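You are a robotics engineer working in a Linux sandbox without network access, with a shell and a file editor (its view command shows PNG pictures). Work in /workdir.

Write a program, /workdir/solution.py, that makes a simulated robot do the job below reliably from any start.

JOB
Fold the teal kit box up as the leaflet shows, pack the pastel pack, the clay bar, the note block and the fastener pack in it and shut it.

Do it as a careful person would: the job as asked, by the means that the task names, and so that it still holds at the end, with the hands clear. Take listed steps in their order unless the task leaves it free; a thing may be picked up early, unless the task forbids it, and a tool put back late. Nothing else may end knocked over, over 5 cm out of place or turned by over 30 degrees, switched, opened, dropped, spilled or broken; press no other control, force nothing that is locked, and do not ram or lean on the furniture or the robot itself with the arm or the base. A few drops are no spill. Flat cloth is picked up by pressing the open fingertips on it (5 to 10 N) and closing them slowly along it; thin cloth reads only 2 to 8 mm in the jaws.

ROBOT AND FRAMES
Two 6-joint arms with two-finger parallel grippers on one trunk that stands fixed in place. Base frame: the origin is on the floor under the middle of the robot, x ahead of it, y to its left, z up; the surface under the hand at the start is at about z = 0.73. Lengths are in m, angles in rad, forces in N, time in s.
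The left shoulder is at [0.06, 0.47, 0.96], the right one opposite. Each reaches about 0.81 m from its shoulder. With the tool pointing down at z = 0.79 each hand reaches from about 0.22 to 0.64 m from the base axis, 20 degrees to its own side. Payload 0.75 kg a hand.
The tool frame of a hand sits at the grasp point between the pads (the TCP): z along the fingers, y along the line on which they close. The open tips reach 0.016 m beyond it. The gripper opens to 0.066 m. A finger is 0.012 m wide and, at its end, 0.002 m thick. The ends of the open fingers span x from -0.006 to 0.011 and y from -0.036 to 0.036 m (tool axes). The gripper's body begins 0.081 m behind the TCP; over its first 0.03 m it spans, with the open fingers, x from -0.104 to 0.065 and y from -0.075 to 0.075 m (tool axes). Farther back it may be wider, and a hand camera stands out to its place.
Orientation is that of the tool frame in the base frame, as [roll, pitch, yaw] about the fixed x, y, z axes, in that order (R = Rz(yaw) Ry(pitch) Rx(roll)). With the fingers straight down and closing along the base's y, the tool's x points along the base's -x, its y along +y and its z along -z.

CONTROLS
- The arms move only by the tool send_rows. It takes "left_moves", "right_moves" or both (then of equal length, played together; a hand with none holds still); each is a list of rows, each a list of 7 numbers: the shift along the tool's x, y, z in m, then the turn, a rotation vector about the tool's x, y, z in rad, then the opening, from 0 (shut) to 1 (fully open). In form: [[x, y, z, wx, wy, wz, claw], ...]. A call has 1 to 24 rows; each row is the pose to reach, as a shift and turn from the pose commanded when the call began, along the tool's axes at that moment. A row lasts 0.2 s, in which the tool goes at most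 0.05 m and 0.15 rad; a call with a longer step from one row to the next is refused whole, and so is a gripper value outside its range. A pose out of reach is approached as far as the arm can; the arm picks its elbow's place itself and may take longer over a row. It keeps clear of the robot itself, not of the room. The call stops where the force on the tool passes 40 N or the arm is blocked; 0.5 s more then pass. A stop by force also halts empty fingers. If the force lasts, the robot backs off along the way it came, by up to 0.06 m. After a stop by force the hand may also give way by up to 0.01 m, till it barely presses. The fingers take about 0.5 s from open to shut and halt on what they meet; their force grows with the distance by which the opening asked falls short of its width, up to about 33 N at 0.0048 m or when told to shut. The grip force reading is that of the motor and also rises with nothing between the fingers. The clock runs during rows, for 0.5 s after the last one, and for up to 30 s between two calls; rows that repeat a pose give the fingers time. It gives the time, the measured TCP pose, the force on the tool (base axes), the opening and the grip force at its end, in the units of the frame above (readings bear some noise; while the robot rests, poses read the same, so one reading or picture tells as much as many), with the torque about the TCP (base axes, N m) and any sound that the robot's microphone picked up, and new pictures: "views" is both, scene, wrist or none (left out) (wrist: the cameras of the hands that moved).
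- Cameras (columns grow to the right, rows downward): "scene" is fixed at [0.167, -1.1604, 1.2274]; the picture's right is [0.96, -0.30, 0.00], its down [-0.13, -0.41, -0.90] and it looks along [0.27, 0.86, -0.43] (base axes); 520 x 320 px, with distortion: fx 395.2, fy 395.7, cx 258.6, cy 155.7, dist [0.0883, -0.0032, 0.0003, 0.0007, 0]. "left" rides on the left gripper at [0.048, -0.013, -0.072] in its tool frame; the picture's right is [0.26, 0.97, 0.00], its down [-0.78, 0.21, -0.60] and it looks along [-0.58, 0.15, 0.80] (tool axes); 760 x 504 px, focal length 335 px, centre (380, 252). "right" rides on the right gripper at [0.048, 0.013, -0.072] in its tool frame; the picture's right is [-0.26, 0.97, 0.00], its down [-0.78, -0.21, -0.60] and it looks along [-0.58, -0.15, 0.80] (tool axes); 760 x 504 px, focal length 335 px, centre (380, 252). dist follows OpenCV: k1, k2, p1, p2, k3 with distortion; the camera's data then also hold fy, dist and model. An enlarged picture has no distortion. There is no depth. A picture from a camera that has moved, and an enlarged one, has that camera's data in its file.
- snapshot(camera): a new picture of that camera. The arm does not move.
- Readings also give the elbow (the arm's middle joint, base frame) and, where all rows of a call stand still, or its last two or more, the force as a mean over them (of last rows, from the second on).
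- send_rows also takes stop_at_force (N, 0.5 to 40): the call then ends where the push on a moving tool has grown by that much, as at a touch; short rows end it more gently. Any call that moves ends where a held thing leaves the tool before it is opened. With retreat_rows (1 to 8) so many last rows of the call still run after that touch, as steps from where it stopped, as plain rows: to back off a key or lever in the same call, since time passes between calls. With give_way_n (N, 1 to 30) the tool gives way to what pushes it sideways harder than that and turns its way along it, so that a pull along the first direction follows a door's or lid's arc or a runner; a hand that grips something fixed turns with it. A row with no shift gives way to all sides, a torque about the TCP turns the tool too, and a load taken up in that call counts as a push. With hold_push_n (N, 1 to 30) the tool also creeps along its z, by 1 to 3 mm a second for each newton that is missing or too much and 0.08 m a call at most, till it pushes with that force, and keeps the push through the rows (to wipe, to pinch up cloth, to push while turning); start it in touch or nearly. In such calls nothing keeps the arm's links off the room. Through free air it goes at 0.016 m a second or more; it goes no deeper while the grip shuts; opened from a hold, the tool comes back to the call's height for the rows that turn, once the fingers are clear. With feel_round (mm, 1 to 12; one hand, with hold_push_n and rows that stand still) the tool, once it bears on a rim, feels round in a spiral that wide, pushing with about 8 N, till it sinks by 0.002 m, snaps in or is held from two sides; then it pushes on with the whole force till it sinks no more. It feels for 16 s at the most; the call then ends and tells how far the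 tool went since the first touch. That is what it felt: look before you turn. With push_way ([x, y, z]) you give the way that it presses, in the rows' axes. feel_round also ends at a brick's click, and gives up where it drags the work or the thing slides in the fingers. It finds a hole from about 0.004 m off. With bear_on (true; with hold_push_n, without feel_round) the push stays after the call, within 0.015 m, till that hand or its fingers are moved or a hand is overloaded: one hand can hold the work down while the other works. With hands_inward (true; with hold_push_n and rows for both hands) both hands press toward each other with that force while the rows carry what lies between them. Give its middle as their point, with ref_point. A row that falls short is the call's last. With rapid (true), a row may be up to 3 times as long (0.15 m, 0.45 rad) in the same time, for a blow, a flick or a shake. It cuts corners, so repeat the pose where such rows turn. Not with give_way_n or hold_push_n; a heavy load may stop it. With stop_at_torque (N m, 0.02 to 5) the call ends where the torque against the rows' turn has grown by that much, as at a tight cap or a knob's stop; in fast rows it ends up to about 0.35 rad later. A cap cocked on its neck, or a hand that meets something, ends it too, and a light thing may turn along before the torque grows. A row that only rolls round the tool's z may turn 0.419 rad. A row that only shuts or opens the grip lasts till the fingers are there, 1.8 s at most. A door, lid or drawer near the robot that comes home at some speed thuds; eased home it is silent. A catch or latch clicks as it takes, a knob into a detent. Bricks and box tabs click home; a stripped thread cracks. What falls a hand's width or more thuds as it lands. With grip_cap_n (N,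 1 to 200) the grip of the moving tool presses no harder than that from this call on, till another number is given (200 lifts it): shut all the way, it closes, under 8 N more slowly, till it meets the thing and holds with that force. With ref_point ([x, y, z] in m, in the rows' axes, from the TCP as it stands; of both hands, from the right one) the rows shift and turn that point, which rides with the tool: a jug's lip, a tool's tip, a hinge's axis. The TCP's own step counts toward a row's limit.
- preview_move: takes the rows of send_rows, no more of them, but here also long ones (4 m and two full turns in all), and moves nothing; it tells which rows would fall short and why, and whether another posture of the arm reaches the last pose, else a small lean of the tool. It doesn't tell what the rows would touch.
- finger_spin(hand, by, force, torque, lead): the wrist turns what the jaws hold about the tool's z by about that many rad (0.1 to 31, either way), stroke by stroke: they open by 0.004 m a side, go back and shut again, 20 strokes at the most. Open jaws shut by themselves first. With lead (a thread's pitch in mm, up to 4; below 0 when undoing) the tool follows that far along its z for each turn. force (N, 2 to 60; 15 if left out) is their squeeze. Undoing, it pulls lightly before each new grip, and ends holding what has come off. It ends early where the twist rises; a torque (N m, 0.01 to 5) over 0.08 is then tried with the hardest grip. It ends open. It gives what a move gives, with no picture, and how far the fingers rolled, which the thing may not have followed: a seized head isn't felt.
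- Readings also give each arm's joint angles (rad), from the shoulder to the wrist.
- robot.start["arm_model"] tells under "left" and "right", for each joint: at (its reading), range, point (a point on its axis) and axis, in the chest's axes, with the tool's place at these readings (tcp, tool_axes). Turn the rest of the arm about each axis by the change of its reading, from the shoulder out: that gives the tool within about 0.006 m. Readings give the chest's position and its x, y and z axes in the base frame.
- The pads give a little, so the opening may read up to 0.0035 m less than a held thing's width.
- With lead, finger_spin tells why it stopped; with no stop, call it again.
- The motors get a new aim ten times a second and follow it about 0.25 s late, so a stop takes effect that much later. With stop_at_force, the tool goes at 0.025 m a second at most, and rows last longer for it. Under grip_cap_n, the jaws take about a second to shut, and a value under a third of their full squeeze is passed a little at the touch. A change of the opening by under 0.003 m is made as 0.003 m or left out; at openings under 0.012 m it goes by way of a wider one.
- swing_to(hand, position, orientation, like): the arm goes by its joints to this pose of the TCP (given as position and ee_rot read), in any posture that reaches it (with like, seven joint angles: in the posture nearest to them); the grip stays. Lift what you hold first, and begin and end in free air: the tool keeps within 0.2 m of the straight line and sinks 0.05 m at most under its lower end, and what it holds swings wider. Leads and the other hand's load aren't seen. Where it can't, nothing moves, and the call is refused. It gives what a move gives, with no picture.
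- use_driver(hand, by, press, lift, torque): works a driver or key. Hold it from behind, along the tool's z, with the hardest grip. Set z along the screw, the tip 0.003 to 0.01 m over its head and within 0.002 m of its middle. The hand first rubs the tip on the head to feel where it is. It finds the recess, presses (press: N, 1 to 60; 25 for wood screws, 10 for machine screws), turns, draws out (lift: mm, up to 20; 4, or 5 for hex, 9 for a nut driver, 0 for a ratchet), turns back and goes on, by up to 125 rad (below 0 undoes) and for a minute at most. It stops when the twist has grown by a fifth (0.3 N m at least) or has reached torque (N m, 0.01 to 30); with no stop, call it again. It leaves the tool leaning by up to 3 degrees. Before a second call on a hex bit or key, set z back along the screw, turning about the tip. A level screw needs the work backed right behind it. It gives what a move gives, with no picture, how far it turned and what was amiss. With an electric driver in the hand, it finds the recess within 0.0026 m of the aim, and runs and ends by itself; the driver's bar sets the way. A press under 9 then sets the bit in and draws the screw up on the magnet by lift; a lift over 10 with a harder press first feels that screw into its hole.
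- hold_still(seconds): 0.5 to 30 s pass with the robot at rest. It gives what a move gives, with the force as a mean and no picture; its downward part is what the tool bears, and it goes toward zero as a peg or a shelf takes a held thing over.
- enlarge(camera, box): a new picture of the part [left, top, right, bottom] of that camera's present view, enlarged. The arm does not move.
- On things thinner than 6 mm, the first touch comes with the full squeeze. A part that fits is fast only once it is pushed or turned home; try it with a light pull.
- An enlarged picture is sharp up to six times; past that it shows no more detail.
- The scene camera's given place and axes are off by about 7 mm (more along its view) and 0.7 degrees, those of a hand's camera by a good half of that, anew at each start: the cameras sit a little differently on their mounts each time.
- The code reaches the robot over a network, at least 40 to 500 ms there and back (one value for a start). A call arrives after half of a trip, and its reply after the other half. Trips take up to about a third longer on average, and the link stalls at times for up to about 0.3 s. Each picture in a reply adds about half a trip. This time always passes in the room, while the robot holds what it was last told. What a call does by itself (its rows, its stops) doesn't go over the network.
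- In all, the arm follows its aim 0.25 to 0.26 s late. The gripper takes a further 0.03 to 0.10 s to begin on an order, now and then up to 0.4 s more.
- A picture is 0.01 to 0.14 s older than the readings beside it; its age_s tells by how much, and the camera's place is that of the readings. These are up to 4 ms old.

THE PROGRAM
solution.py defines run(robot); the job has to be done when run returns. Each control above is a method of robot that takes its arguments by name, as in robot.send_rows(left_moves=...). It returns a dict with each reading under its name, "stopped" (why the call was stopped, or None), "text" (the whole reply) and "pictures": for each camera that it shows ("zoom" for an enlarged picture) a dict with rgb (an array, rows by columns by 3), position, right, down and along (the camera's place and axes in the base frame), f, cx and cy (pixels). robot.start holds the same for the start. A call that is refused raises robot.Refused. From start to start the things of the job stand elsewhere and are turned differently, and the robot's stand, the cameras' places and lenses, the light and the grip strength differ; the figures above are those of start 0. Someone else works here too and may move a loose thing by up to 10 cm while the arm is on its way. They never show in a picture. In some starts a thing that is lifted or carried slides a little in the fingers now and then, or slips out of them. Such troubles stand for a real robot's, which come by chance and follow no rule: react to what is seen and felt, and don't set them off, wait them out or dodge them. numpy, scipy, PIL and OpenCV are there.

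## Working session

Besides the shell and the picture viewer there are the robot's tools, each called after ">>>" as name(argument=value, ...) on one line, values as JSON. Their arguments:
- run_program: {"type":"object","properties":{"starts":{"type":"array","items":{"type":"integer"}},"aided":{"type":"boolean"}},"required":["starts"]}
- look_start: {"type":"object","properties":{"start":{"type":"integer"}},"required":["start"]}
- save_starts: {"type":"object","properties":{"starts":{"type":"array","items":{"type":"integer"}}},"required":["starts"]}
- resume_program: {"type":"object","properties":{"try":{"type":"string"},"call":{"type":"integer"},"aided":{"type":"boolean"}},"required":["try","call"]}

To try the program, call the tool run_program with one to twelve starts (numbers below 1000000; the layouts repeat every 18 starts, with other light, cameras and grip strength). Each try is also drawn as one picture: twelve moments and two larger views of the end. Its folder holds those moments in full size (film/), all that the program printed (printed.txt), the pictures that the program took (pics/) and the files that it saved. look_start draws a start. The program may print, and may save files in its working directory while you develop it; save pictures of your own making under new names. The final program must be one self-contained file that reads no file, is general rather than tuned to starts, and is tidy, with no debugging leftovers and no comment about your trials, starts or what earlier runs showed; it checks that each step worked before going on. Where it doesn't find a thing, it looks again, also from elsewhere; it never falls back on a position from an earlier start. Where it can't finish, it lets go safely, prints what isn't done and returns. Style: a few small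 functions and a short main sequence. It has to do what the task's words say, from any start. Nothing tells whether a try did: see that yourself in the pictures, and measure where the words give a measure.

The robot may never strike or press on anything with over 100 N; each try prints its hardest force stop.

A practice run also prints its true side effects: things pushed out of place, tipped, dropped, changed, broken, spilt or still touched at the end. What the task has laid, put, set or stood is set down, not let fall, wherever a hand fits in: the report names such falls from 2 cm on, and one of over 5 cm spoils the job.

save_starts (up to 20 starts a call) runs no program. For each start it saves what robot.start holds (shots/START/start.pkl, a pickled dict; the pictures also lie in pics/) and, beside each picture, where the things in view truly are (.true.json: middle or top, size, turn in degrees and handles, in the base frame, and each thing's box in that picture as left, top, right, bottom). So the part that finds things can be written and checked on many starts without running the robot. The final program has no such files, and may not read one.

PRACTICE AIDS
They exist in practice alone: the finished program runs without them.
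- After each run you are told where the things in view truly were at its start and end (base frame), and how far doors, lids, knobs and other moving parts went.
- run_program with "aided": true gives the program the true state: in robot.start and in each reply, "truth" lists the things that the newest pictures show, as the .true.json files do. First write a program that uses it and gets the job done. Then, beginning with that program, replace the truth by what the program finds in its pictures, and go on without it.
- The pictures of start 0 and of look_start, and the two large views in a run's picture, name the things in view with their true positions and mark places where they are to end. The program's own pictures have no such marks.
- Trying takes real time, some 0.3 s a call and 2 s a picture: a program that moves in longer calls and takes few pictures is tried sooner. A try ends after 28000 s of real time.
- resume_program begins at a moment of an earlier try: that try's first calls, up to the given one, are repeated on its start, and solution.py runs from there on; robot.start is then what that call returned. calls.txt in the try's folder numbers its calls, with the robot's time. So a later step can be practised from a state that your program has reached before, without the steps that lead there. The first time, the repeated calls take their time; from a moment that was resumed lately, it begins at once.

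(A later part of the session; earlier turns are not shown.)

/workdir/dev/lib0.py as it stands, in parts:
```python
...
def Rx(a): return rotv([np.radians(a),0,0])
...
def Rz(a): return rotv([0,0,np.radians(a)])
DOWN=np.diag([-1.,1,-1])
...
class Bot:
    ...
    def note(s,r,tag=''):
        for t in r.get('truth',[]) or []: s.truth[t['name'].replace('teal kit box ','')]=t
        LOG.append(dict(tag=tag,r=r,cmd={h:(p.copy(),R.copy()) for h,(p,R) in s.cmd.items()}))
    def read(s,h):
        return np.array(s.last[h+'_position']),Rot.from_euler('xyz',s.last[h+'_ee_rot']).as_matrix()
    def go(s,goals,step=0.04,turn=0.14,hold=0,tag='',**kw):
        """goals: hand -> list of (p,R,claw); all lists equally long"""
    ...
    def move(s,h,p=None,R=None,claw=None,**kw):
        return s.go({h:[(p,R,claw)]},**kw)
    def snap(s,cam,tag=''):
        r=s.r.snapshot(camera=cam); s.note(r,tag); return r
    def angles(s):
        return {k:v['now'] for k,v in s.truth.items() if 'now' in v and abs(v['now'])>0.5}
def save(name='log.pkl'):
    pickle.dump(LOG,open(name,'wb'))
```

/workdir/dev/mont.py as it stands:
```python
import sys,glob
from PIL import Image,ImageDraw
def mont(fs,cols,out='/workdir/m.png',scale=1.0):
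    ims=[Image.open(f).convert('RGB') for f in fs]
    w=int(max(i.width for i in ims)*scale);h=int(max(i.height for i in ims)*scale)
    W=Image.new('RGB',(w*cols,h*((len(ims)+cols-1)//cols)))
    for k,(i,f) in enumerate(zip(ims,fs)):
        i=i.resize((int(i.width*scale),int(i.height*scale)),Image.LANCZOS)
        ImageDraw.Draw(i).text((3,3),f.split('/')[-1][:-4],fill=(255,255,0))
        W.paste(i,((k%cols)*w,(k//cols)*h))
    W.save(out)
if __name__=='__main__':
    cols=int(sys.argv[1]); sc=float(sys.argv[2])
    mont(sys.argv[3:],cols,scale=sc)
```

View /workdir/m1.png

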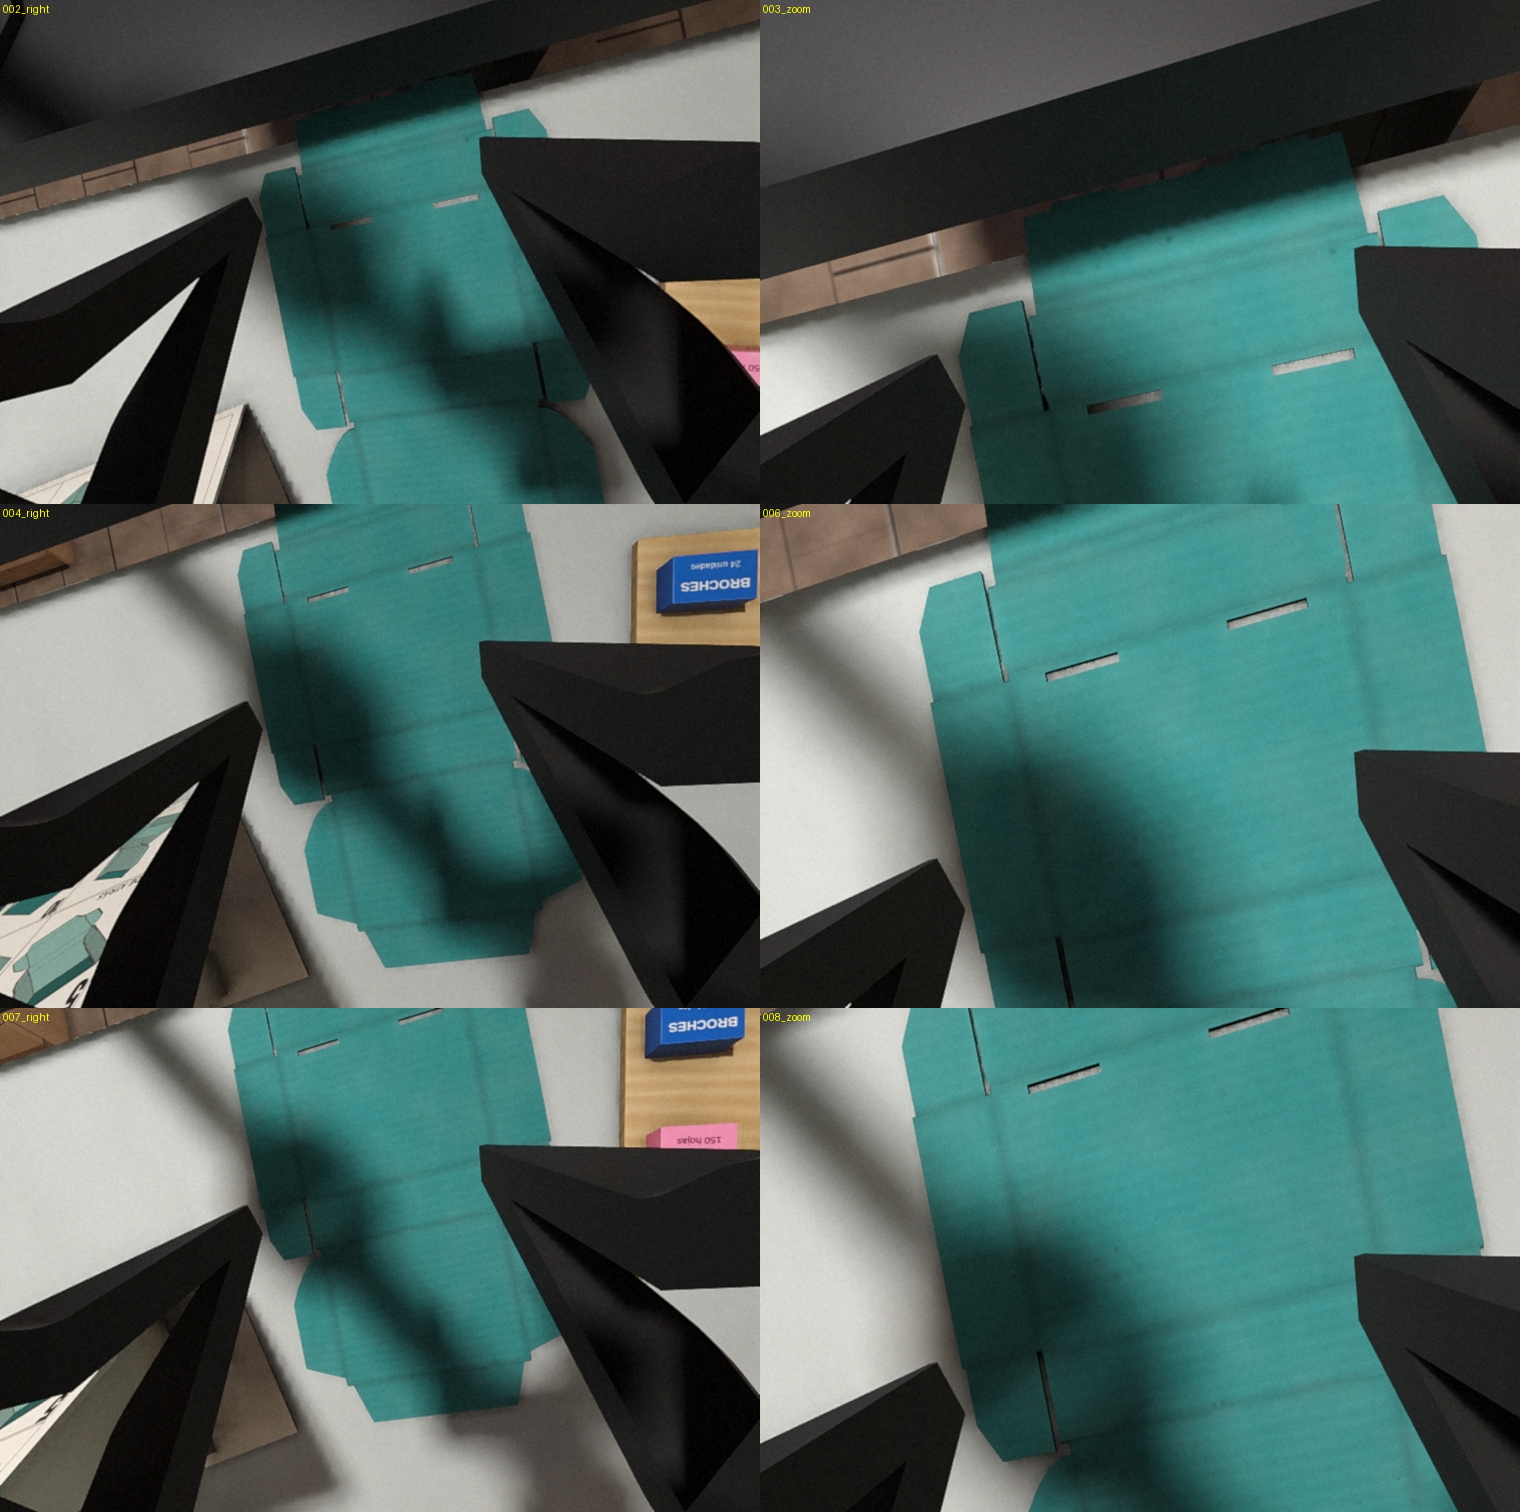

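View /workdir/m.png

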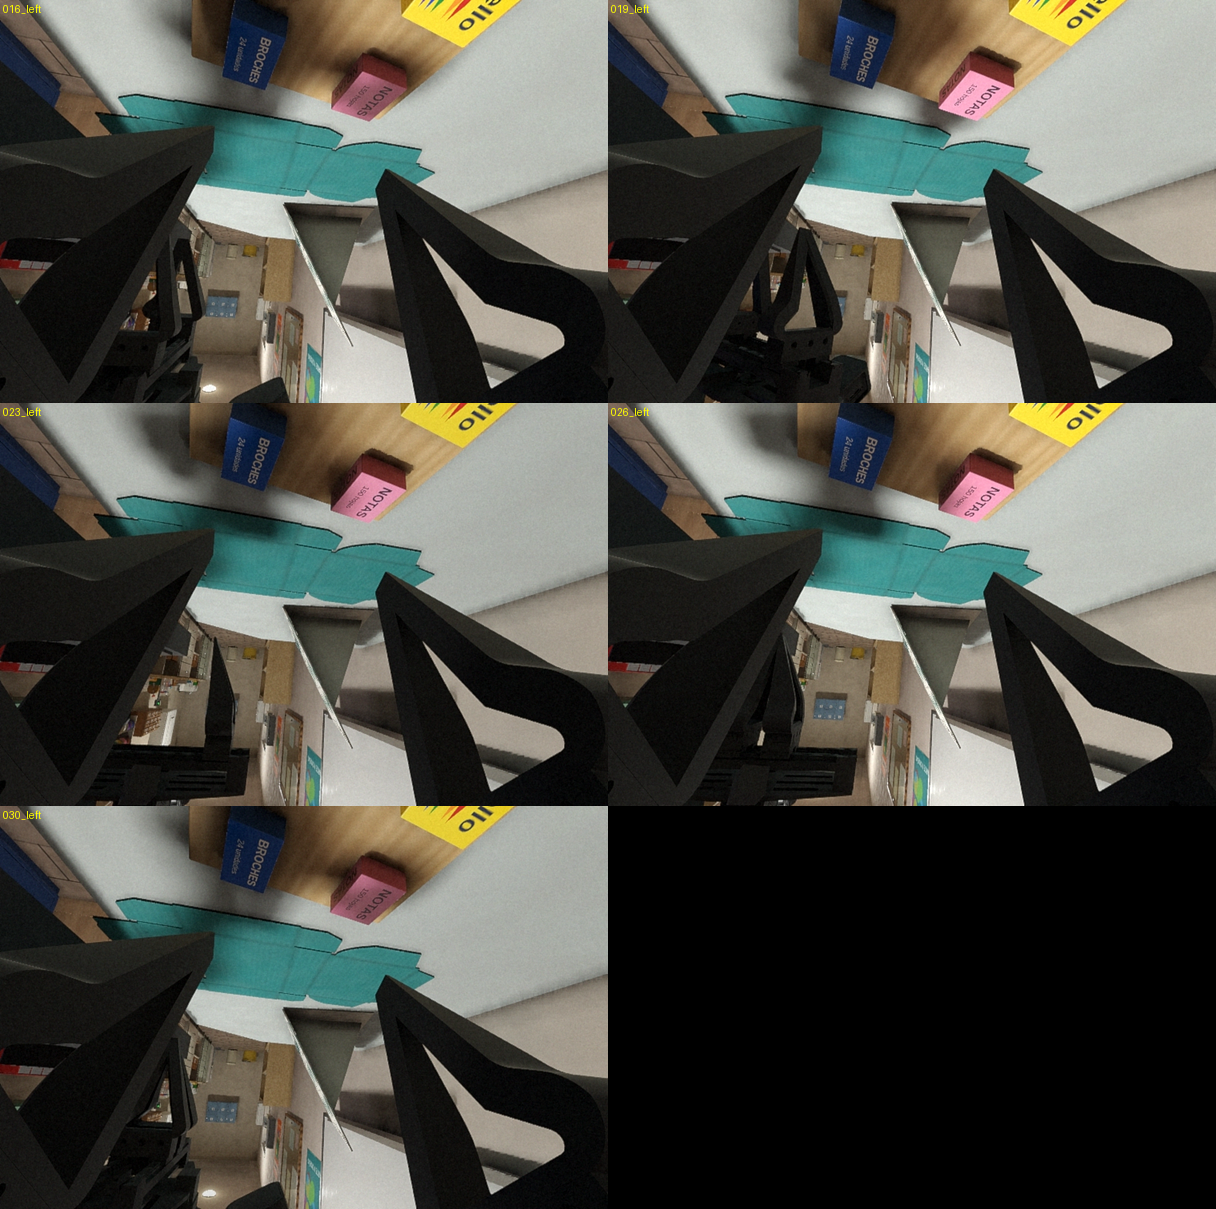

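```bash
cd /workdir; cat > dev/vis.py <<'EOF'
import numpy as np, cv2, pickle, json
from PIL import Image
from scipy.spatial.transform import Rotation as Rot
np.set_printoptions(precision=4,suppress=True,linewidth=200)
def load(path):
    d=json.load(open(path[:-4]+'.json')); d['rgb']=np.array(Image.open(path).convert('RGB')); return d
def campose(p): return np.array(p['position']),np.array([p['right'],p['down'],p['along']]).T
def proj(p,P,pose=None):
    t,R=pose or campose(p); q=(np.asarray(P)-t)@R
    return np.stack([p['cx']+p['f']*q[...,0]/q[...,2],p['cy']+p['f']*q[...,1]/q[...,2]],-1)
def rect(p,pose,u0=-.18,u1=.29,v0=-.15,v1=.15,z=0.003,s=3000):
    U,V=np.meshgrid(np.arange(u0,u1,1/s),np.arange(v1,v0,-1/s))
    q=proj(p,np.stack([U,V,U*0+z],-1),pose).astype(np.float32)-0.5
    return cv2.remap(p['rgb'],q[...,0],q[...,1],cv2.INTER_CUBIC)
EOF
python3 - <<'EOF'
import sys; sys.path.insert(0,'dev')
from vis import *
ims=[]
for f in ['002_right','004_right']:
    p=load(f'runs/004_start12/pics/{f}.png'); t,R=campose(p)
    im=rect(p,(t-np.array([.322,-.169,.73]),R),s=2500).copy()
    for u in [-158.3,-116.3,-109.6,-66.5,66.5,109.6,232.3,266.5]:
        x=int((u/1000+.18)*2500); cv2.line(im,(x,0),(x,749),(255,0,0),1)
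    for v in [-124.5,-81.5,81.5,124.5]:
        y=int((.15-v/1000)*2500); cv2.line(im,(0,y),(1200,y),(255,0,0),1)
    ims.append(im)
Image.fromarray(np.vstack(ims)).save('m.png')
EOF
```

```text
(no output)
```

View /workdir/m.png

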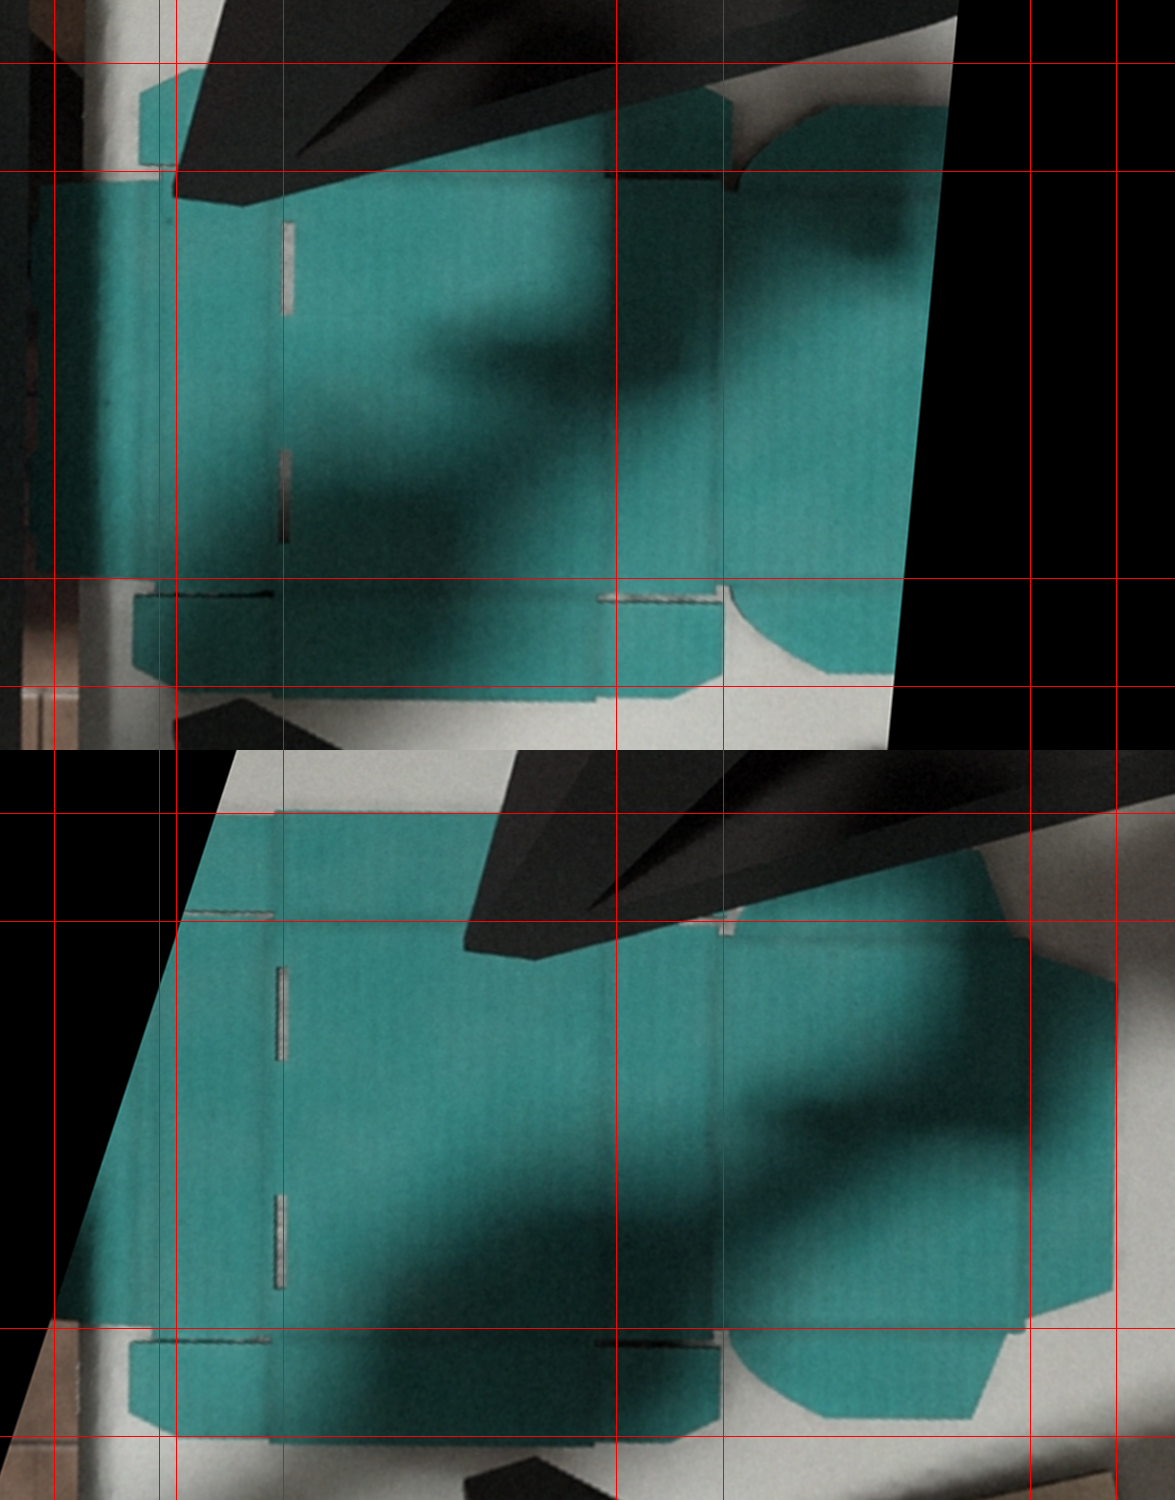

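```bash
cd /workdir; cat > dev/e3.py <<'EOF'
def run(robot):
    b=Bot(robot)
    cam=robot.start['pictures']['scene']
    b.move('right',[0.36,-0.25,1.0],DOWN)
    P=np.array([0.38,0.17,0.88])
    d=P-cam['position']; d/=np.linalg.norm(d)
    z=np.array([0,0,-1.]); z-=d*(z@d); z/=np.linalg.norm(z)
    Rc=np.array([cam['right'],cam['down'],cam['along']]).T
    q=(P-0.03*z-cam['position'])@Rc; c=np.array([cam['cx'],cam['cy']])+cam['f']*q[:2]/q[2]
    q=(P-0.09*z-cam['position'])@Rc; c2=np.array([cam['cx'],cam['cy']])+cam['f']*q[:2]/q[2]
    R0=np.array([-d,np.cross(z,-d),z]).T
    for yaw,cl in [(0,1),(0,0),(-90,0)]:
        b.move('left',P,R0@Rz(yaw),claw=cl,hold=3)
        r=robot.enlarge(camera='scene',box=[int(c[0]-56),int(c[1]-35),int(c[0]+56),int(c[1]+35)]); b.note(r,'zoom')
        r=robot.enlarge(camera='scene',box=[int(c2[0]-140),int(c2[1]-85),int(c2[0]+140),int(c2[1]+85)]); b.note(r,'zoom')
    save()
EOF
cat dev/lib0.py dev/e3.py > solution.py
```

```text
(no output)
```

>>> run_program(starts=[10])

```text
start 10: the program crashed; ended at 4 s after 4 calls; force stops 0; side effects: none; picture: runs/005_start10/film.png
truly, at the start (base frame, m): teal kit box middle [0.357, -0.181, 0.731], turned -70.0 degrees; pastel pack middle [0.419, 0.13, 0.747], turned -94.0 degrees; teal kit box inside top [0.359, -0.181, 0.733], turned -70.0 degrees; clay bar middle [0.329, 0.137, 0.748], turned -94.0 degrees; note block middle [0.411, 0.028, 0.747], turned -94.0 degrees; fastener pack middle [0.321, 0.034, 0.748], turned -94.0 degrees; school goods board middle [0.37, 0.089, 0.734], turned -94.0 degrees; teal kit box right side middle [0.392, -0.278, 0.731], turned to 0.0 degrees (shut 90.0, open 0.0); teal kit box front wall middle [0.274, -0.212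, 0.731], turned to -0.0 degrees (shut 90.0, open 0.0); teal kit box back wall middle [0.44, -0.151, 0.731], turned to -0.0 degrees (shut 90.0, open 0.0); teal kit box wall top middle [0.251, -0.22, 0.731], turned to -0.0 degrees (shut 90.0, open 0.0); teal kit box right front ear middle [0.307, -0.309, 0.731], turned to -0.0 degrees (shut 90.0, open 0.0); teal kit box right back ear middle [0.475, -0.248, 0.731], turned to 0.0 degrees (shut 90.0, open 0.0); teal kit box left side middle [0.322, -0.084, 0.731], turned to 0.0 degrees (shut 90.0, open 0.0); teal kit box inner wall middle [0.228, -0.228, 0.731], turned to 0.0 degrees (shut 90.0, open 0.0); teal kit box left front ear middle [0.237, -0.115, 0.731], turned to -0.0 degrees (shut 90.0, open 0.0)
truly, at the end (base frame, m): teal kit box middle [0.357, -0.181, 0.731], turned -70.0 degrees; pastel pack middle [0.419, 0.13, 0.747], turned -94.0 degrees; teal kit box inside top [0.359, -0.181, 0.733], turned -70.0 degrees; clay bar middle [0.329, 0.137, 0.748], turned -94.0 degrees; note block middle [0.411, 0.028, 0.747], turned -94.0 degrees; fastener pack middle [0.321, 0.034, 0.748], turned -94.0 degrees; school goods board middle [0.37, 0.089, 0.734], turned -94.0 degrees; teal kit box left back ear middle [0.404, -0.055, 0.731], turned to 0.0 degrees (shut 90.0, open 0.0); teal kit box right side middle [0.392, -0.278, 0.731], turned to 0.0 degrees (shut 90.0, open 0.0); teal kit box left lid wing middle [0.489, -0.035, 0.731], turned to 0.0 degrees (shut 90.0, open 0.0); teal kit box right front ear middle [0.307, -0.309, 0.731], turned to -0.0 degrees (shut 90.0, open 0.0); teal kit box front wall middle [0.274, -0.212, 0.731], turned to -0.0 degrees (shut 90.0, open 0.0); teal kit box wall top middle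 [0.251, -0.22, 0.731], turned to -0.0 degrees (shut 90.0, open 0.0); teal kit box right back ear middle [0.475, -0.248, 0.731], turned to 0.0 degrees (shut 90.0, open 0.0); teal kit box back wall middle [0.44, -0.151, 0.731], turned to -0.0 degrees (shut 90.0, open 0.0); teal kit box left side middle [0.322, -0.084, 0.731], turned to 0.0 degrees (shut 90.0, open 0.0)
truly, parts that move: teal kit box right side turns from 90 (shut) to 0 (open) degrees: 0 at the start, 0 to 0 on the way, 0 at the end; teal kit box front wall turns from 90 (shut) to 0 (open) degrees: -0 at the start, -0 to -0 on the way, -0 at the end; teal kit box back wall turns from 90 (shut) to 0 (open) degrees: -0 at the start, -0 to -0 on the way, -0 at the end; teal kit box wall top turns from 90 (shut) to 0 (open) degrees: -0 at the start, -0 to -0 on the way, -0 at the end; teal kit box right front ear turns from 90 (shut) to 0 (open) degrees: -0 at the start, -0 to -0 on the way, -0 at the end; teal kit box right back ear turns from 90 (shut) to 0 (open) degrees: 0 at the start, 0 to 0 on the way, 0 at the end; teal kit box left side turns from 90 (shut) to 0 (open) degrees: 0 at the start, 0 to 0 on the way, 0 at the end; teal kit box inner wall turns from 90 (shut) to 0 (open) degrees: 0 at the start, 0 to 0 on the way, 0 at the end
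Traceback (most recent call last):
  File "solution.py", line 78, in run
    r=robot.enlarge(camera='scene',box=[int(c2[0]-140),int(c2[1]-85),int(c2[0]+140),int(c2[1]+85)]); b.note(r,'zoom')
Refused: -20 is not a number from 0 to 520
```

```bash
cd /workdir; sed -i 's/P=np.array(\[0.38,0.17,0.88\])/P=np.array([0.40,0.02,0.86])/; s/box=\[int(c2\[0\]-140),int(c2\[1\]-85)/box=[max(0,int(c2[0]-140)),max(0,int(c2[1]-85))/; s/\[0.36,-0.25,1.0\]/[0.33,-0.33,1.05]/' dev/e3.py; cat dev/lib0.py dev/e3.py > solution.py
```

```text
(no output)
```

>>> run_program(starts=[10], aided=true)

```text
start 10: the program ran to its end; ended at 11 s after 10 calls; force stops 0; side effects: none; picture: runs/006_start10/film.png
truly, at the start (base frame, m): teal kit box middle [0.357, -0.181, 0.731], turned -70.0 degrees; pastel pack middle [0.419, 0.13, 0.747], turned -94.0 degrees; teal kit box inside top [0.359, -0.181, 0.733], turned -70.0 degrees; clay bar middle [0.329, 0.137, 0.748], turned -94.0 degrees; note block middle [0.411, 0.028, 0.747], turned -94.0 degrees; fastener pack middle [0.321, 0.034, 0.748], turned -94.0 degrees; school goods board middle [0.37, 0.089, 0.734], turned -94.0 degrees; teal kit box right side middle [0.392, -0.278, 0.731], turned to 0.0 degrees (shut 90.0, open 0.0); teal kit box front wall middle [0.274, -0.212, 0.731], turned to -0.0 degrees (shut 90.0, open 0.0); teal kit box back wall middle [0.44, -0.151, 0.731], turned to -0.0 degrees (shut 90.0, open 0.0); teal kit box wall top middle [0.251, -0.22, 0.731], turned to -0.0 degrees (shut 90.0, open 0.0); teal kit box right front ear middle [0.307, -0.309, 0.731], turned to -0.0 degrees (shut 90.0, open 0.0); teal kit box right back ear middle [0.475, -0.248, 0.731], turned to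 0.0 degrees (shut 90.0, open 0.0); teal kit box left side middle [0.322, -0.084, 0.731], turned to 0.0 degrees (shut 90.0, open 0.0); teal kit box inner wall middle [0.228, -0.228, 0.731], turned to 0.0 degrees (shut 90.0, open 0.0); teal kit box left front ear middle [0.237, -0.115, 0.731], turned to -0.0 degrees (shut 90.0, open 0.0)
truly, at the end (base frame, m): teal kit box middle [0.357, -0.181, 0.731], turned -70.0 degrees; pastel pack middle [0.419, 0.13, 0.747], turned -94.0 degrees; teal kit box inside top [0.359, -0.181, 0.733], turned -70.0 degrees; clay bar middle [0.329, 0.137, 0.748], turned -94.0 degrees; note block middle [0.411, 0.028, 0.747], turned -94.0 degrees; fastener pack middle [0.321, 0.034, 0.748], turned -94.0 degrees; school goods board middle [0.37, 0.089, 0.734], turned -94.0 degrees; teal kit box left back ear middle [0.404, -0.055, 0.731], turned to 0.0 degrees (shut 90.0, open 0.0); teal kit box left lid wing middle [0.489, -0.035, 0.731], turned to 0.0 degrees (shut 90.0, open 0.0); teal kit box left side middle [0.322, -0.084, 0.731], turned to 0.0 degrees (shut 90.0, open 0.0); teal kit box back wall middle [0.44, -0.151, 0.731], turned to -0.0 degrees (shut 90.0, open 0.0); teal kit box left front ear middle [0.237, -0.115, 0.731], turned to -0.0 degrees (shut 90.0, open 0.0); teal kit box lid middle [0.518, -0.123, 0.731], turned to -0.0 degrees (shut 90.0, open 0.0); teal kit box lid flap middle [0.592, -0.096, 0.731], turned to 0.0 degrees (shut 90.0, open 0.0); teal kit box front wall middle [0.274, -0.212, 0.731], turned to -0.0 degrees (shut 90.0, open 0.0); teal kit box right front ear middle [0.307, -0.309, 0.731], turned to -0.0 degrees (shut 90.0, open 0.0)
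truly, parts that move: teal kit box right side turns from 90 (shut) to 0 (open) degrees: 0 at the start, 0 to 0 on the way, 0 at the end; teal kit box front wall turns from 90 (shut) to 0 (open) degrees: -0 at the start, -0 to -0 on the way, -0 at the end; teal kit box back wall turns from 90 (shut) to 0 (open) degrees: -0 at the start, -0 to -0 on the way, -0 at the end; teal kit box wall top turns from 90 (shut) to 0 (open) degrees: -0 at the start, -0 to -0 on the way, -0 at the end; teal kit box right front ear turns from 90 (shut) to 0 (open) degrees: -0 at the start, -0 to -0 on the way, -0 at the end; teal kit box right back ear turns from 90 (shut) to 0 (open) degrees: 0 at the start, 0 to 0 on the way, 0 at the end; teal kit box left side turns from 90 (shut) to 0 (open) degrees: 0 at the start, 0 to 0 on the way, 0 at the end; teal kit box inner wall turns from 90 (shut) to 0 (open) degrees: 0 at the start, 0 to 0 on the way, 0 at the end
```

```bash
cd /workdir; python3 dev/mont.py 2 1.5 runs/006*/pics/*zoom.png
```

```text
(no output)
```

View /workdir/m.png

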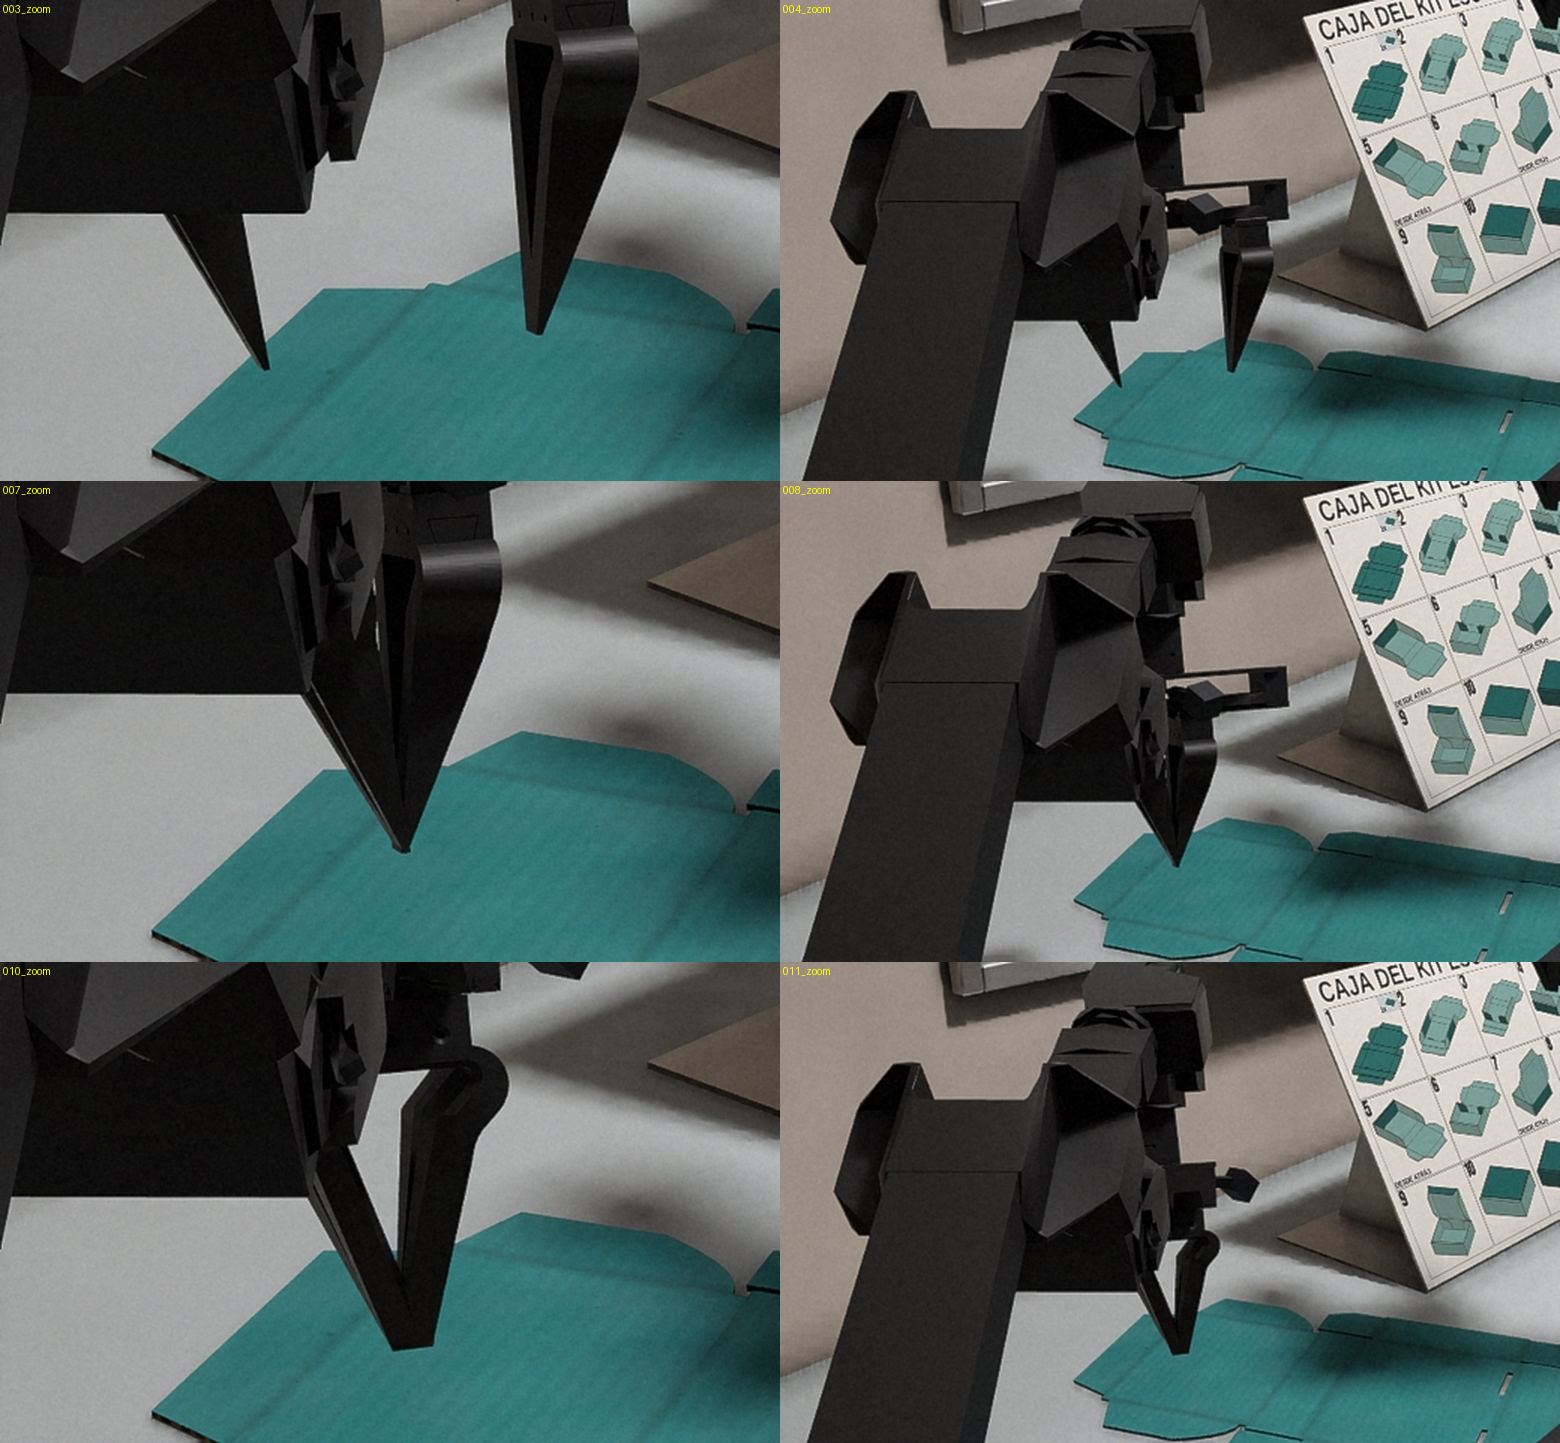

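```bash
cd /workdir; cat >> dev/lib0.py <<'EOF'
def unit(v): v=np.array(v,float); return v/np.linalg.norm(v)
def frame(z,x):
    z=unit(z); x=unit(np.array(x,float)-z*(z@np.array(x,float))); return np.array([x,np.cross(z,x),z]).T
TIP=np.array([0.003,0,0.016])
def brief(b,h):
    r=b.last; return f"{h[0]} err={(b.read(h)[0]-b.cmd[h][0])*1000} F={r[h+'_ft_force']} w={r[h+'_gripper_width']}"
EOF
cat > dev/e4.py <<'EOF'
def run(robot):
    b=Bot(robot)
    t=b.truth['teal kit box']; c=np.array(t['centre']); c[2]=0.73; B=Rz(t['yaw']+90)
    def pose(tip,R,off=TIP): R=B@R; return c+B@np.array(tip)/1000-R@off,R
    def rep(tag):
        t=b.truth['teal kit box']
        print(tag,b.angles(),t['centre'],t['yaw'],t['tilt'],brief(b,'left'),brief(b,'right'))
    RL=Rx(-25)@Rz(-90)@DOWN
    RR=Rx(40)@Rz(90)@DOWN
    b.go({'left':[(*pose([0,40,150],RL),1)],'right':[(*pose([0,-140,120],RR),0)]})
    b.go({'left':[(*pose([0,20,20],RL),1)],'right':[(*pose([0,-140,20],RR),0)]},hold=2); rep('near')
    for z in (10,5,0,-5):
        b.go({'left':[(*pose([0,20,z],RL),1)],'right':[(*pose([0,-140,z+1],RR),0)]},hold=2); rep(f'z{z}')
    b.snap('left');b.snap('scene')
    for v in (-130,-125,-120,-116):
        b.move('right',*pose([0,v,-2],RR),step=0.003,hold=1); rep(f'v{v}')
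    for a in (10,20,30,45,60,75,90):
        r=36 if a<35 else 32
        b.move('right',*pose([0,-81.5-r*np.cos(np.radians(a)),r*np.sin(np.radians(a))],RR),step=0.003,hold=1,views='scene'); rep(f'a{a}')
    b.move('right',*pose([0,-140,40],RR),step=0.01,hold=1,views='scene'); rep('back')
    robot.hold_still(seconds=10); b.snap('scene'); rep('wait')
    save()
EOF
cat dev/lib0.py dev/e4.py > solution.py
```

```text
(no output)
```

>>> run_program(starts=[12], aided=true)

```text
start 12: the program ran to its end; ended at 47 s after 22 calls; force stops 1, the hardest at 40 N; side effects: kit box is still touched; picture: runs/007_start12/film.png
truly, at the start (base frame, m): teal kit box middle [0.322, -0.169, 0.731], turned -90.0 degrees; pastel pack middle [0.442, 0.137, 0.747], turned -101.0 degrees; teal kit box inside top [0.323, -0.169, 0.733], turned -90.0 degrees; clay bar middle [0.354, 0.154, 0.748], turned -101.0 degrees; note block middle [0.423, 0.036, 0.747], turned -101.0 degrees; fastener pack middle [0.334, 0.053, 0.748], turned -101.0 degrees; teal kit box back wall middle [0.41, -0.169, 0.731], turned to -0.0 degrees (shut 90.0, open 0.0); teal kit box left back ear middle [0.409, -0.066, 0.731], turned to 0.0 degrees (shut 90.0, open 0.0); teal kit box left side middle [0.322, -0.066, 0.731], turned to 0.0 degrees (shut 90.0, open 0.0); teal kit box lid middle [0.493, -0.169, 0.731], turned to -0.0 degrees (shut 90.0, open 0.0); school goods board middle [0.39, 0.101, 0.734], turned -101.0 degrees; teal kit box left lid wing middle [0.496, -0.076, 0.731], turned to 0.0 degrees (shut 90.0, open 0.0); teal kit box right back ear middle [0.409, -0.272, 0.731], turned to 0.0 degrees (shut 90.0, open 0.0); teal kit box right side middle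 [0.321, -0.272, 0.731], turned to 0.0 degrees (shut 90.0, open 0.0); teal kit box right lid wing middle [0.495, -0.262, 0.731], turned to 0.0 degrees (shut 90.0, open 0.0); teal kit box front wall middle [0.233, -0.169, 0.731], turned to -0.0 degrees (shut 90.0, open 0.0)
truly, at the end (base frame, m): teal kit box middle [0.321, -0.167, 0.731], turned -90.0 degrees; pastel pack middle [0.442, 0.137, 0.747], turned -101.0 degrees; teal kit box inside top [0.322, -0.167, 0.733], turned -90.0 degrees; clay bar middle [0.354, 0.154, 0.748], turned -101.0 degrees; note block middle [0.423, 0.036, 0.747], turned -101.0 degrees; fastener pack middle [0.334, 0.053, 0.748], turned -101.0 degrees; teal kit box right side middle [0.32, -0.27, 0.731], turned to 0.0 degrees (shut 90.0, open 0.0); teal kit box back wall middle [0.409, -0.167, 0.731], turned to 0.0 degrees (shut 90.0, open 0.0); teal kit box left side middle [0.321, -0.064, 0.732], turned to 0.0 degrees (shut 90.0, open 0.0); teal kit box front wall middle [0.232, -0.166, 0.732], turned to 0.0 degrees (shut 90.0, open 0.0); teal kit box right front ear middle [0.229, -0.269, 0.732], turned to 0.0 degrees (shut 90.0, open 0.0); teal kit box right back ear middle [0.407, -0.27, 0.732], turned to 0.0 degrees (shut 90.0, open 0.0); teal kit box wall top middle [0.207, -0.166, 0.732], turned to -0.0 degrees (shut 90.0, open 0.0); teal kit box left back ear middle [0.409, -0.065, 0.732], turned to 0.0 degrees (shut 90.0, open 0.0); teal kit box left front ear middle [0.231, -0.063, 0.732], turned to 0.0 degrees (shut 90.0, open 0.0); teal kit box inner wall middle [0.183, -0.166, 0.732], turned to -0.0 degrees (shut 90.0, open 0.0)
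truly, parts that move: teal kit box back wall turns from 90 (shut) to 0 (open) degrees: -0 at the start, -0 to -0 on the way, 0 at the end; teal kit box left back ear turns from 90 (shut) to 0 (open) degrees: 0 at the start, 0 to 0 on the way, 0 at the end; teal kit box left side turns from 90 (shut) to 0 (open) degrees: 0 at the start, 0 to 0 on the way, 0 at the end; teal kit box lid turns from 90 (shut) to 0 (open) degrees: -0 at the start, -0 to -0 on the way, 0 at the end; teal kit box left lid wing turns from 90 (shut) to 0 (open) degrees: 0 at the start, 0 to 0 on the way, 0 at the end; teal kit box right back ear turns from 90 (shut) to 0 (open) degrees: 0 at the start, 0 to 0 on the way, 0 at the end; teal kit box right side turns from 90 (shut) to 0 (open) degrees: 0 at the start, 0 to 0 on the way, 0 at the end; teal kit box right lid wing turns from 90 (shut) to 0 (open) degrees: 0 at the start, 0 to 0 on the way, 0 at the end
left_position: [0.3273, -0.1446, 0.7448]
left_ee_rot: [3.135, 0.442, 1.578]
left_ft_force: [5.0, -10.6, -0.4]
left_ft_torque: [0.15, 0.07, 0.0]
left_gripper_width: 0.0659
left_gripper_force: 0.1
left_joint angles: [1.107, 1.229, 0.0, 0.607, 0.232, 0.915, -0.564]
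left_elbow: [0.1961, 0.2, 1.0038]
right_position: [0.3289, -0.3081, 0.749]
right_ee_rot: [-3.129, 0.712, -1.606]
right_ft_force: [0.2, 0.9, -1.5]
right_ft_torque: [-0.12, -0.03, 0.0]
right_gripper_width: 0.0
right_gripper_force: 0.0
right_joint angles: [0.119, 0.51, 0.0, 2.412, 1.484, 0.703, -2.817]
right_elbow: [0.2572, -0.446, 1.1931]
right joints allow a turn about the tool's z of: [5.76, -0.175]
chest position: [-0.0, 0.0002, 0.9602]
chest axes: [[1.0, 0.0001, 0.0], [-0.0001, 1.0, 0.0], [0.0, 0.0, 1.0]]
stops so far: 1, the hardest at 40 N
stopped in row 3 (right hand): the force on the tool passed its limit at 40 N (the readings are from after the stop); the commanded pose is now the measured one
v-116 {} [0.322, -0.172, 0.732] -90.0 0 l err=[5.3    0.357  4.0312] F=[5.0, -10.6, -0.4] w=0.0659 r err=[0. 0. 0.] F=[0.2, 0.9, -1.5] w=0.0
a10 {} [0.322, -0.171, 0.732] -90.0 0 l err=[5.3    0.357  4.0312] F=[3.8, -8.9, 0.6] w=0.0659 r err=[ 4.2    -9.8605 -1.3364] F=[0.4, -8.4, 4.4] w=0.0
a20 {} [0.321, -0.167, 0.732] -90.0 0 l err=[5.3    0.357  4.0312] F=[3.6, -8.6, -0.7] w=0.0659 r err=[-1.1    -4.0846 -4.8978] F=[0.8, -1.9, -4.8] w=0.0
a30 {} [0.321, -0.167, 0.731] -90.0 0 l err=[5.3    0.457  4.0312] F=[5.5, -8.3, -1.8] w=0.0659 r err=[-0.9    -2.2366 -3.8851] F=[2.9, 0.6, -5.9] w=0.0
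a45 {} [0.321, -0.167, 0.731] -90.0 0 l err=[5.3    0.457  4.0312] F=[2.9, -6.6, -0.4] w=0.0659 r err=[-3.3    -2.8861 -4.1125] F=[0.3, 0.0, -5.5] w=0.0
a60 {} [0.321, -0.167, 0.731] -90.0 0 l err=[5.3    0.457  4.0312] F=[2.8, -6.5, -0.1] w=0.0659 r err=[-3.7    -3.8135 -4.9979] F=[-0.3, -1.1, -4.3] w=0.0
a75 {} [0.321, -0.167, 0.731] -90.0 0 l err=[5.2    0.457  4.0312] F=[2.6, -6.1, -0.3] w=0.0659 r err=[-4.6    -4.7313 -4.7947] F=[-0.9, -0.7, -4.7] w=0.0
a90 {} [0.321, -0.167, 0.731] -90.0 0 l err=[5.2    0.557  4.0312] F=[2.3, -4.7, -0.5] w=0.0659 r err=[-5.3    -4.4135 -4.7851] F=[-0.4, -0.8, -5.1] w=0.0
back {} [0.321, -0.167, 0.731] -90.0 0 l err=[5.2    0.557  4.0312] F=[2.0, -4.2, -0.5] w=0.0659 r err=[-2.6     0.4865 -3.5851] F=[3.7, 1.6, -5.3] w=0.0
wait {} [0.321, -0.167, 0.731] -90.0 0 l err=[5.2    0.557  4.0312] F=[2.0, -4.2, -0.5] w=0.0659 r err=[-2.6     0.4865 -3.5851] F=[3.7, 1.6, -5.3] w=0.0
```

```bash
cd /workdir; cat runs/007*/printed.txt
```

```text
near {} [0.322, -0.169, 0.731] -90.0 0 l err=[ 4.7     5.057  -1.0688] F=[-6.6, 13.9, 3.2] w=0.0659 r err=[1.7    4.2865 1.9149] F=[-2.9, -0.7, 3.1] w=0.0
z10 {} [0.322, -0.169, 0.731] -90.0 0 l err=[ 4.6     4.757  -1.0688] F=[-6.9, 13.0, 2.3] w=0.0659 r err=[1.2    4.2865 2.8149] F=[-3.2, -0.8, 4.2] w=0.0
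z5 {} [0.322, -0.169, 0.731] -90.0 0 l err=[ 4.6     4.357  -1.2688] F=[-6.8, 13.8, 3.1] w=0.0659 r err=[1.4    4.1865 2.4149] F=[-2.5, -1.3, 4.3] w=0.0
z0 {} [0.322, -0.169, 0.731] -90.0 0 l err=[ 4.7     4.257  -0.9688] F=[-6.4, 13.8, 3.9] w=0.0659 r err=[1.5    4.0865 3.9149] F=[-4.9, -3.5, 11.1] w=0.0
z-5 {} [0.322, -0.171, 0.732] -90.0 0 l err=[5.7    1.357  4.1312] F=[-0.9, 0.6, 1.7] w=0.0659 r err=[1.6    3.7865 8.7149] F=[-8.2, -8.2, 22.6] w=0.0
v-130 {} [0.322, -0.171, 0.731] -90.0 0 l err=[5.7    1.357  3.6312] F=[-0.1, 0.7, 3.5] w=0.0659 r err=[ 1.7    -6.1135  6.7149] F=[-8.8, -18.8, 21.9] w=0.0
v-125 {} [0.322, -0.171, 0.731] -90.0 0 l err=[5.7    1.357  3.6312] F=[0.0, 1.4, 4.3] w=0.0659 r err=[  2.7    -10.0135   6.7149] F=[-11.2, -22.4, 26.2] w=0.0
v-120 {} [0.322, -0.171, 0.731] -90.0 0 l err=[5.6    1.257  3.6312] F=[-0.5, 1.7, 4.7] w=0.0659 r err=[  4.8    -12.8135   6.5149] F=[-11.0, -23.0, 25.4] w=0.0
STOPPED clock: 18.8
left_position: [0.3273, -0.1446, 0.7448]
left_ee_rot: [3.135, 0.442, 1.578]
left_ft_force: [5.0, -10.6, -0.4]
left_ft_torque: [0.15, 0.07, 0.0]
left_gripper_width: 0.0659
left_gripper_force: 0.1
left_joint angles: [1.107, 1.229, 0.0, 0.607, 0.232, 0.915, -0.564]
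left_elbow: [0.1961, 0.2, 1.0038]
right_position: [0.3289, -0.3081, 0.749]
right_ee_rot: [-3.129, 0.712, -1.606]
right_ft_force: [0.2, 0.9, -1.5]
right_ft_torque: [-0.12, -0.03, 0.0]
right_gripper_width: 0.0
right_gripper_force: 0.0
right_joint angles: [0.119, 0.51, 0.0, 2.412, 1.484, 0.703, -2.817]
right_elbow: [0.2572, -0.446, 1.1931]
right joints allow a turn about the tool's z of: [5.76, -0.175]
chest position: [-0.0, 0.0002, 0.9602]
chest axes: [[1.0, 0.0001, 0.0], [-0.0001, 1.0, 0.0], [0.0, 0.0, 1.0]]
stops so far: 1, the hardest at 40 N
stopped in row 3 (right hand): the force on the tool passed its limit at 40 N (the readings are from after the stop); the commanded pose is now the measured one
v-116 {} [0.322, -0.172, 0.732] -90.0 0 l err=[5.3    0.357  4.0312] F=[5.0, -10.6, -0.4] w=0.0659 r err=[0. 0. 0.] F=[0.2, 0.9, -1.5] w=0.0
a10 {} [0.322, -0.171, 0.732] -90.0 0 l err=[5.3    0.357  4.0312] F=[3.8, -8.9, 0.6] w=0.0659 r err=[ 4.2    -9.8605 -1.3364] F=[0.4, -8.4, 4.4] w=0.0
a20 {} [0.321, -0.167, 0.732] -90.0 0 l err=[5.3    0.357  4.0312] F=[3.6, -8.6, -0.7] w=0.0659 r err=[-1.1    -4.0846 -4.8978] F=[0.8, -1.9, -4.8] w=0.0
a30 {} [0.321, -0.167, 0.731] -90.0 0 l err=[5.3    0.457  4.0312] F=[5.5, -8.3, -1.8] w=0.0659 r err=[-0.9    -2.2366 -3.8851] F=[2.9, 0.6, -5.9] w=0.0
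a45 {} [0.321, -0.167, 0.731] -90.0 0 l err=[5.3    0.457  4.0312] F=[2.9, -6.6, -0.4] w=0.0659 r err=[-3.3    -2.8861 -4.1125] F=[0.3, 0.0, -5.5] w=0.0
a60 {} [0.321, -0.167, 0.731] -90.0 0 l err=[5.3    0.457  4.0312] F=[2.8, -6.5, -0.1] w=0.0659 r err=[-3.7    -3.8135 -4.9979] F=[-0.3, -1.1, -4.3] w=0.0
a75 {} [0.321, -0.167, 0.731] -90.0 0 l err=[5.2    0.457  4.0312] F=[2.6, -6.1, -0.3] w=0.0659 r err=[-4.6    -4.7313 -4.7947] F=[-0.9, -0.7, -4.7] w=0.0
a90 {} [0.321, -0.167, 0.731] -90.0 0 l err=[5.2    0.557  4.0312] F=[2.3, -4.7, -0.5] w=0.0659 r err=[-5.3    -4.4135 -4.7851] F=[-0.4, -0.8, -5.1] w=0.0
back {} [0.321, -0.167, 0.731] -90.0 0 l err=[5.2    0.557  4.0312] F=[2.0, -4.2, -0.5] w=0.0659 r err=[-2.6     0.4865 -3.5851] F=[3.7, 1.6, -5.3] w=0.0
wait {} [0.321, -0.167, 0.731] -90.0 0 l err=[5.2    0.557  4.0312] F=[2.0, -4.2, -0.5] w=0.0659 r err=[-2.6     0.4865 -3.5851] F=[3.7, 1.6, -5.3] w=0.0
```

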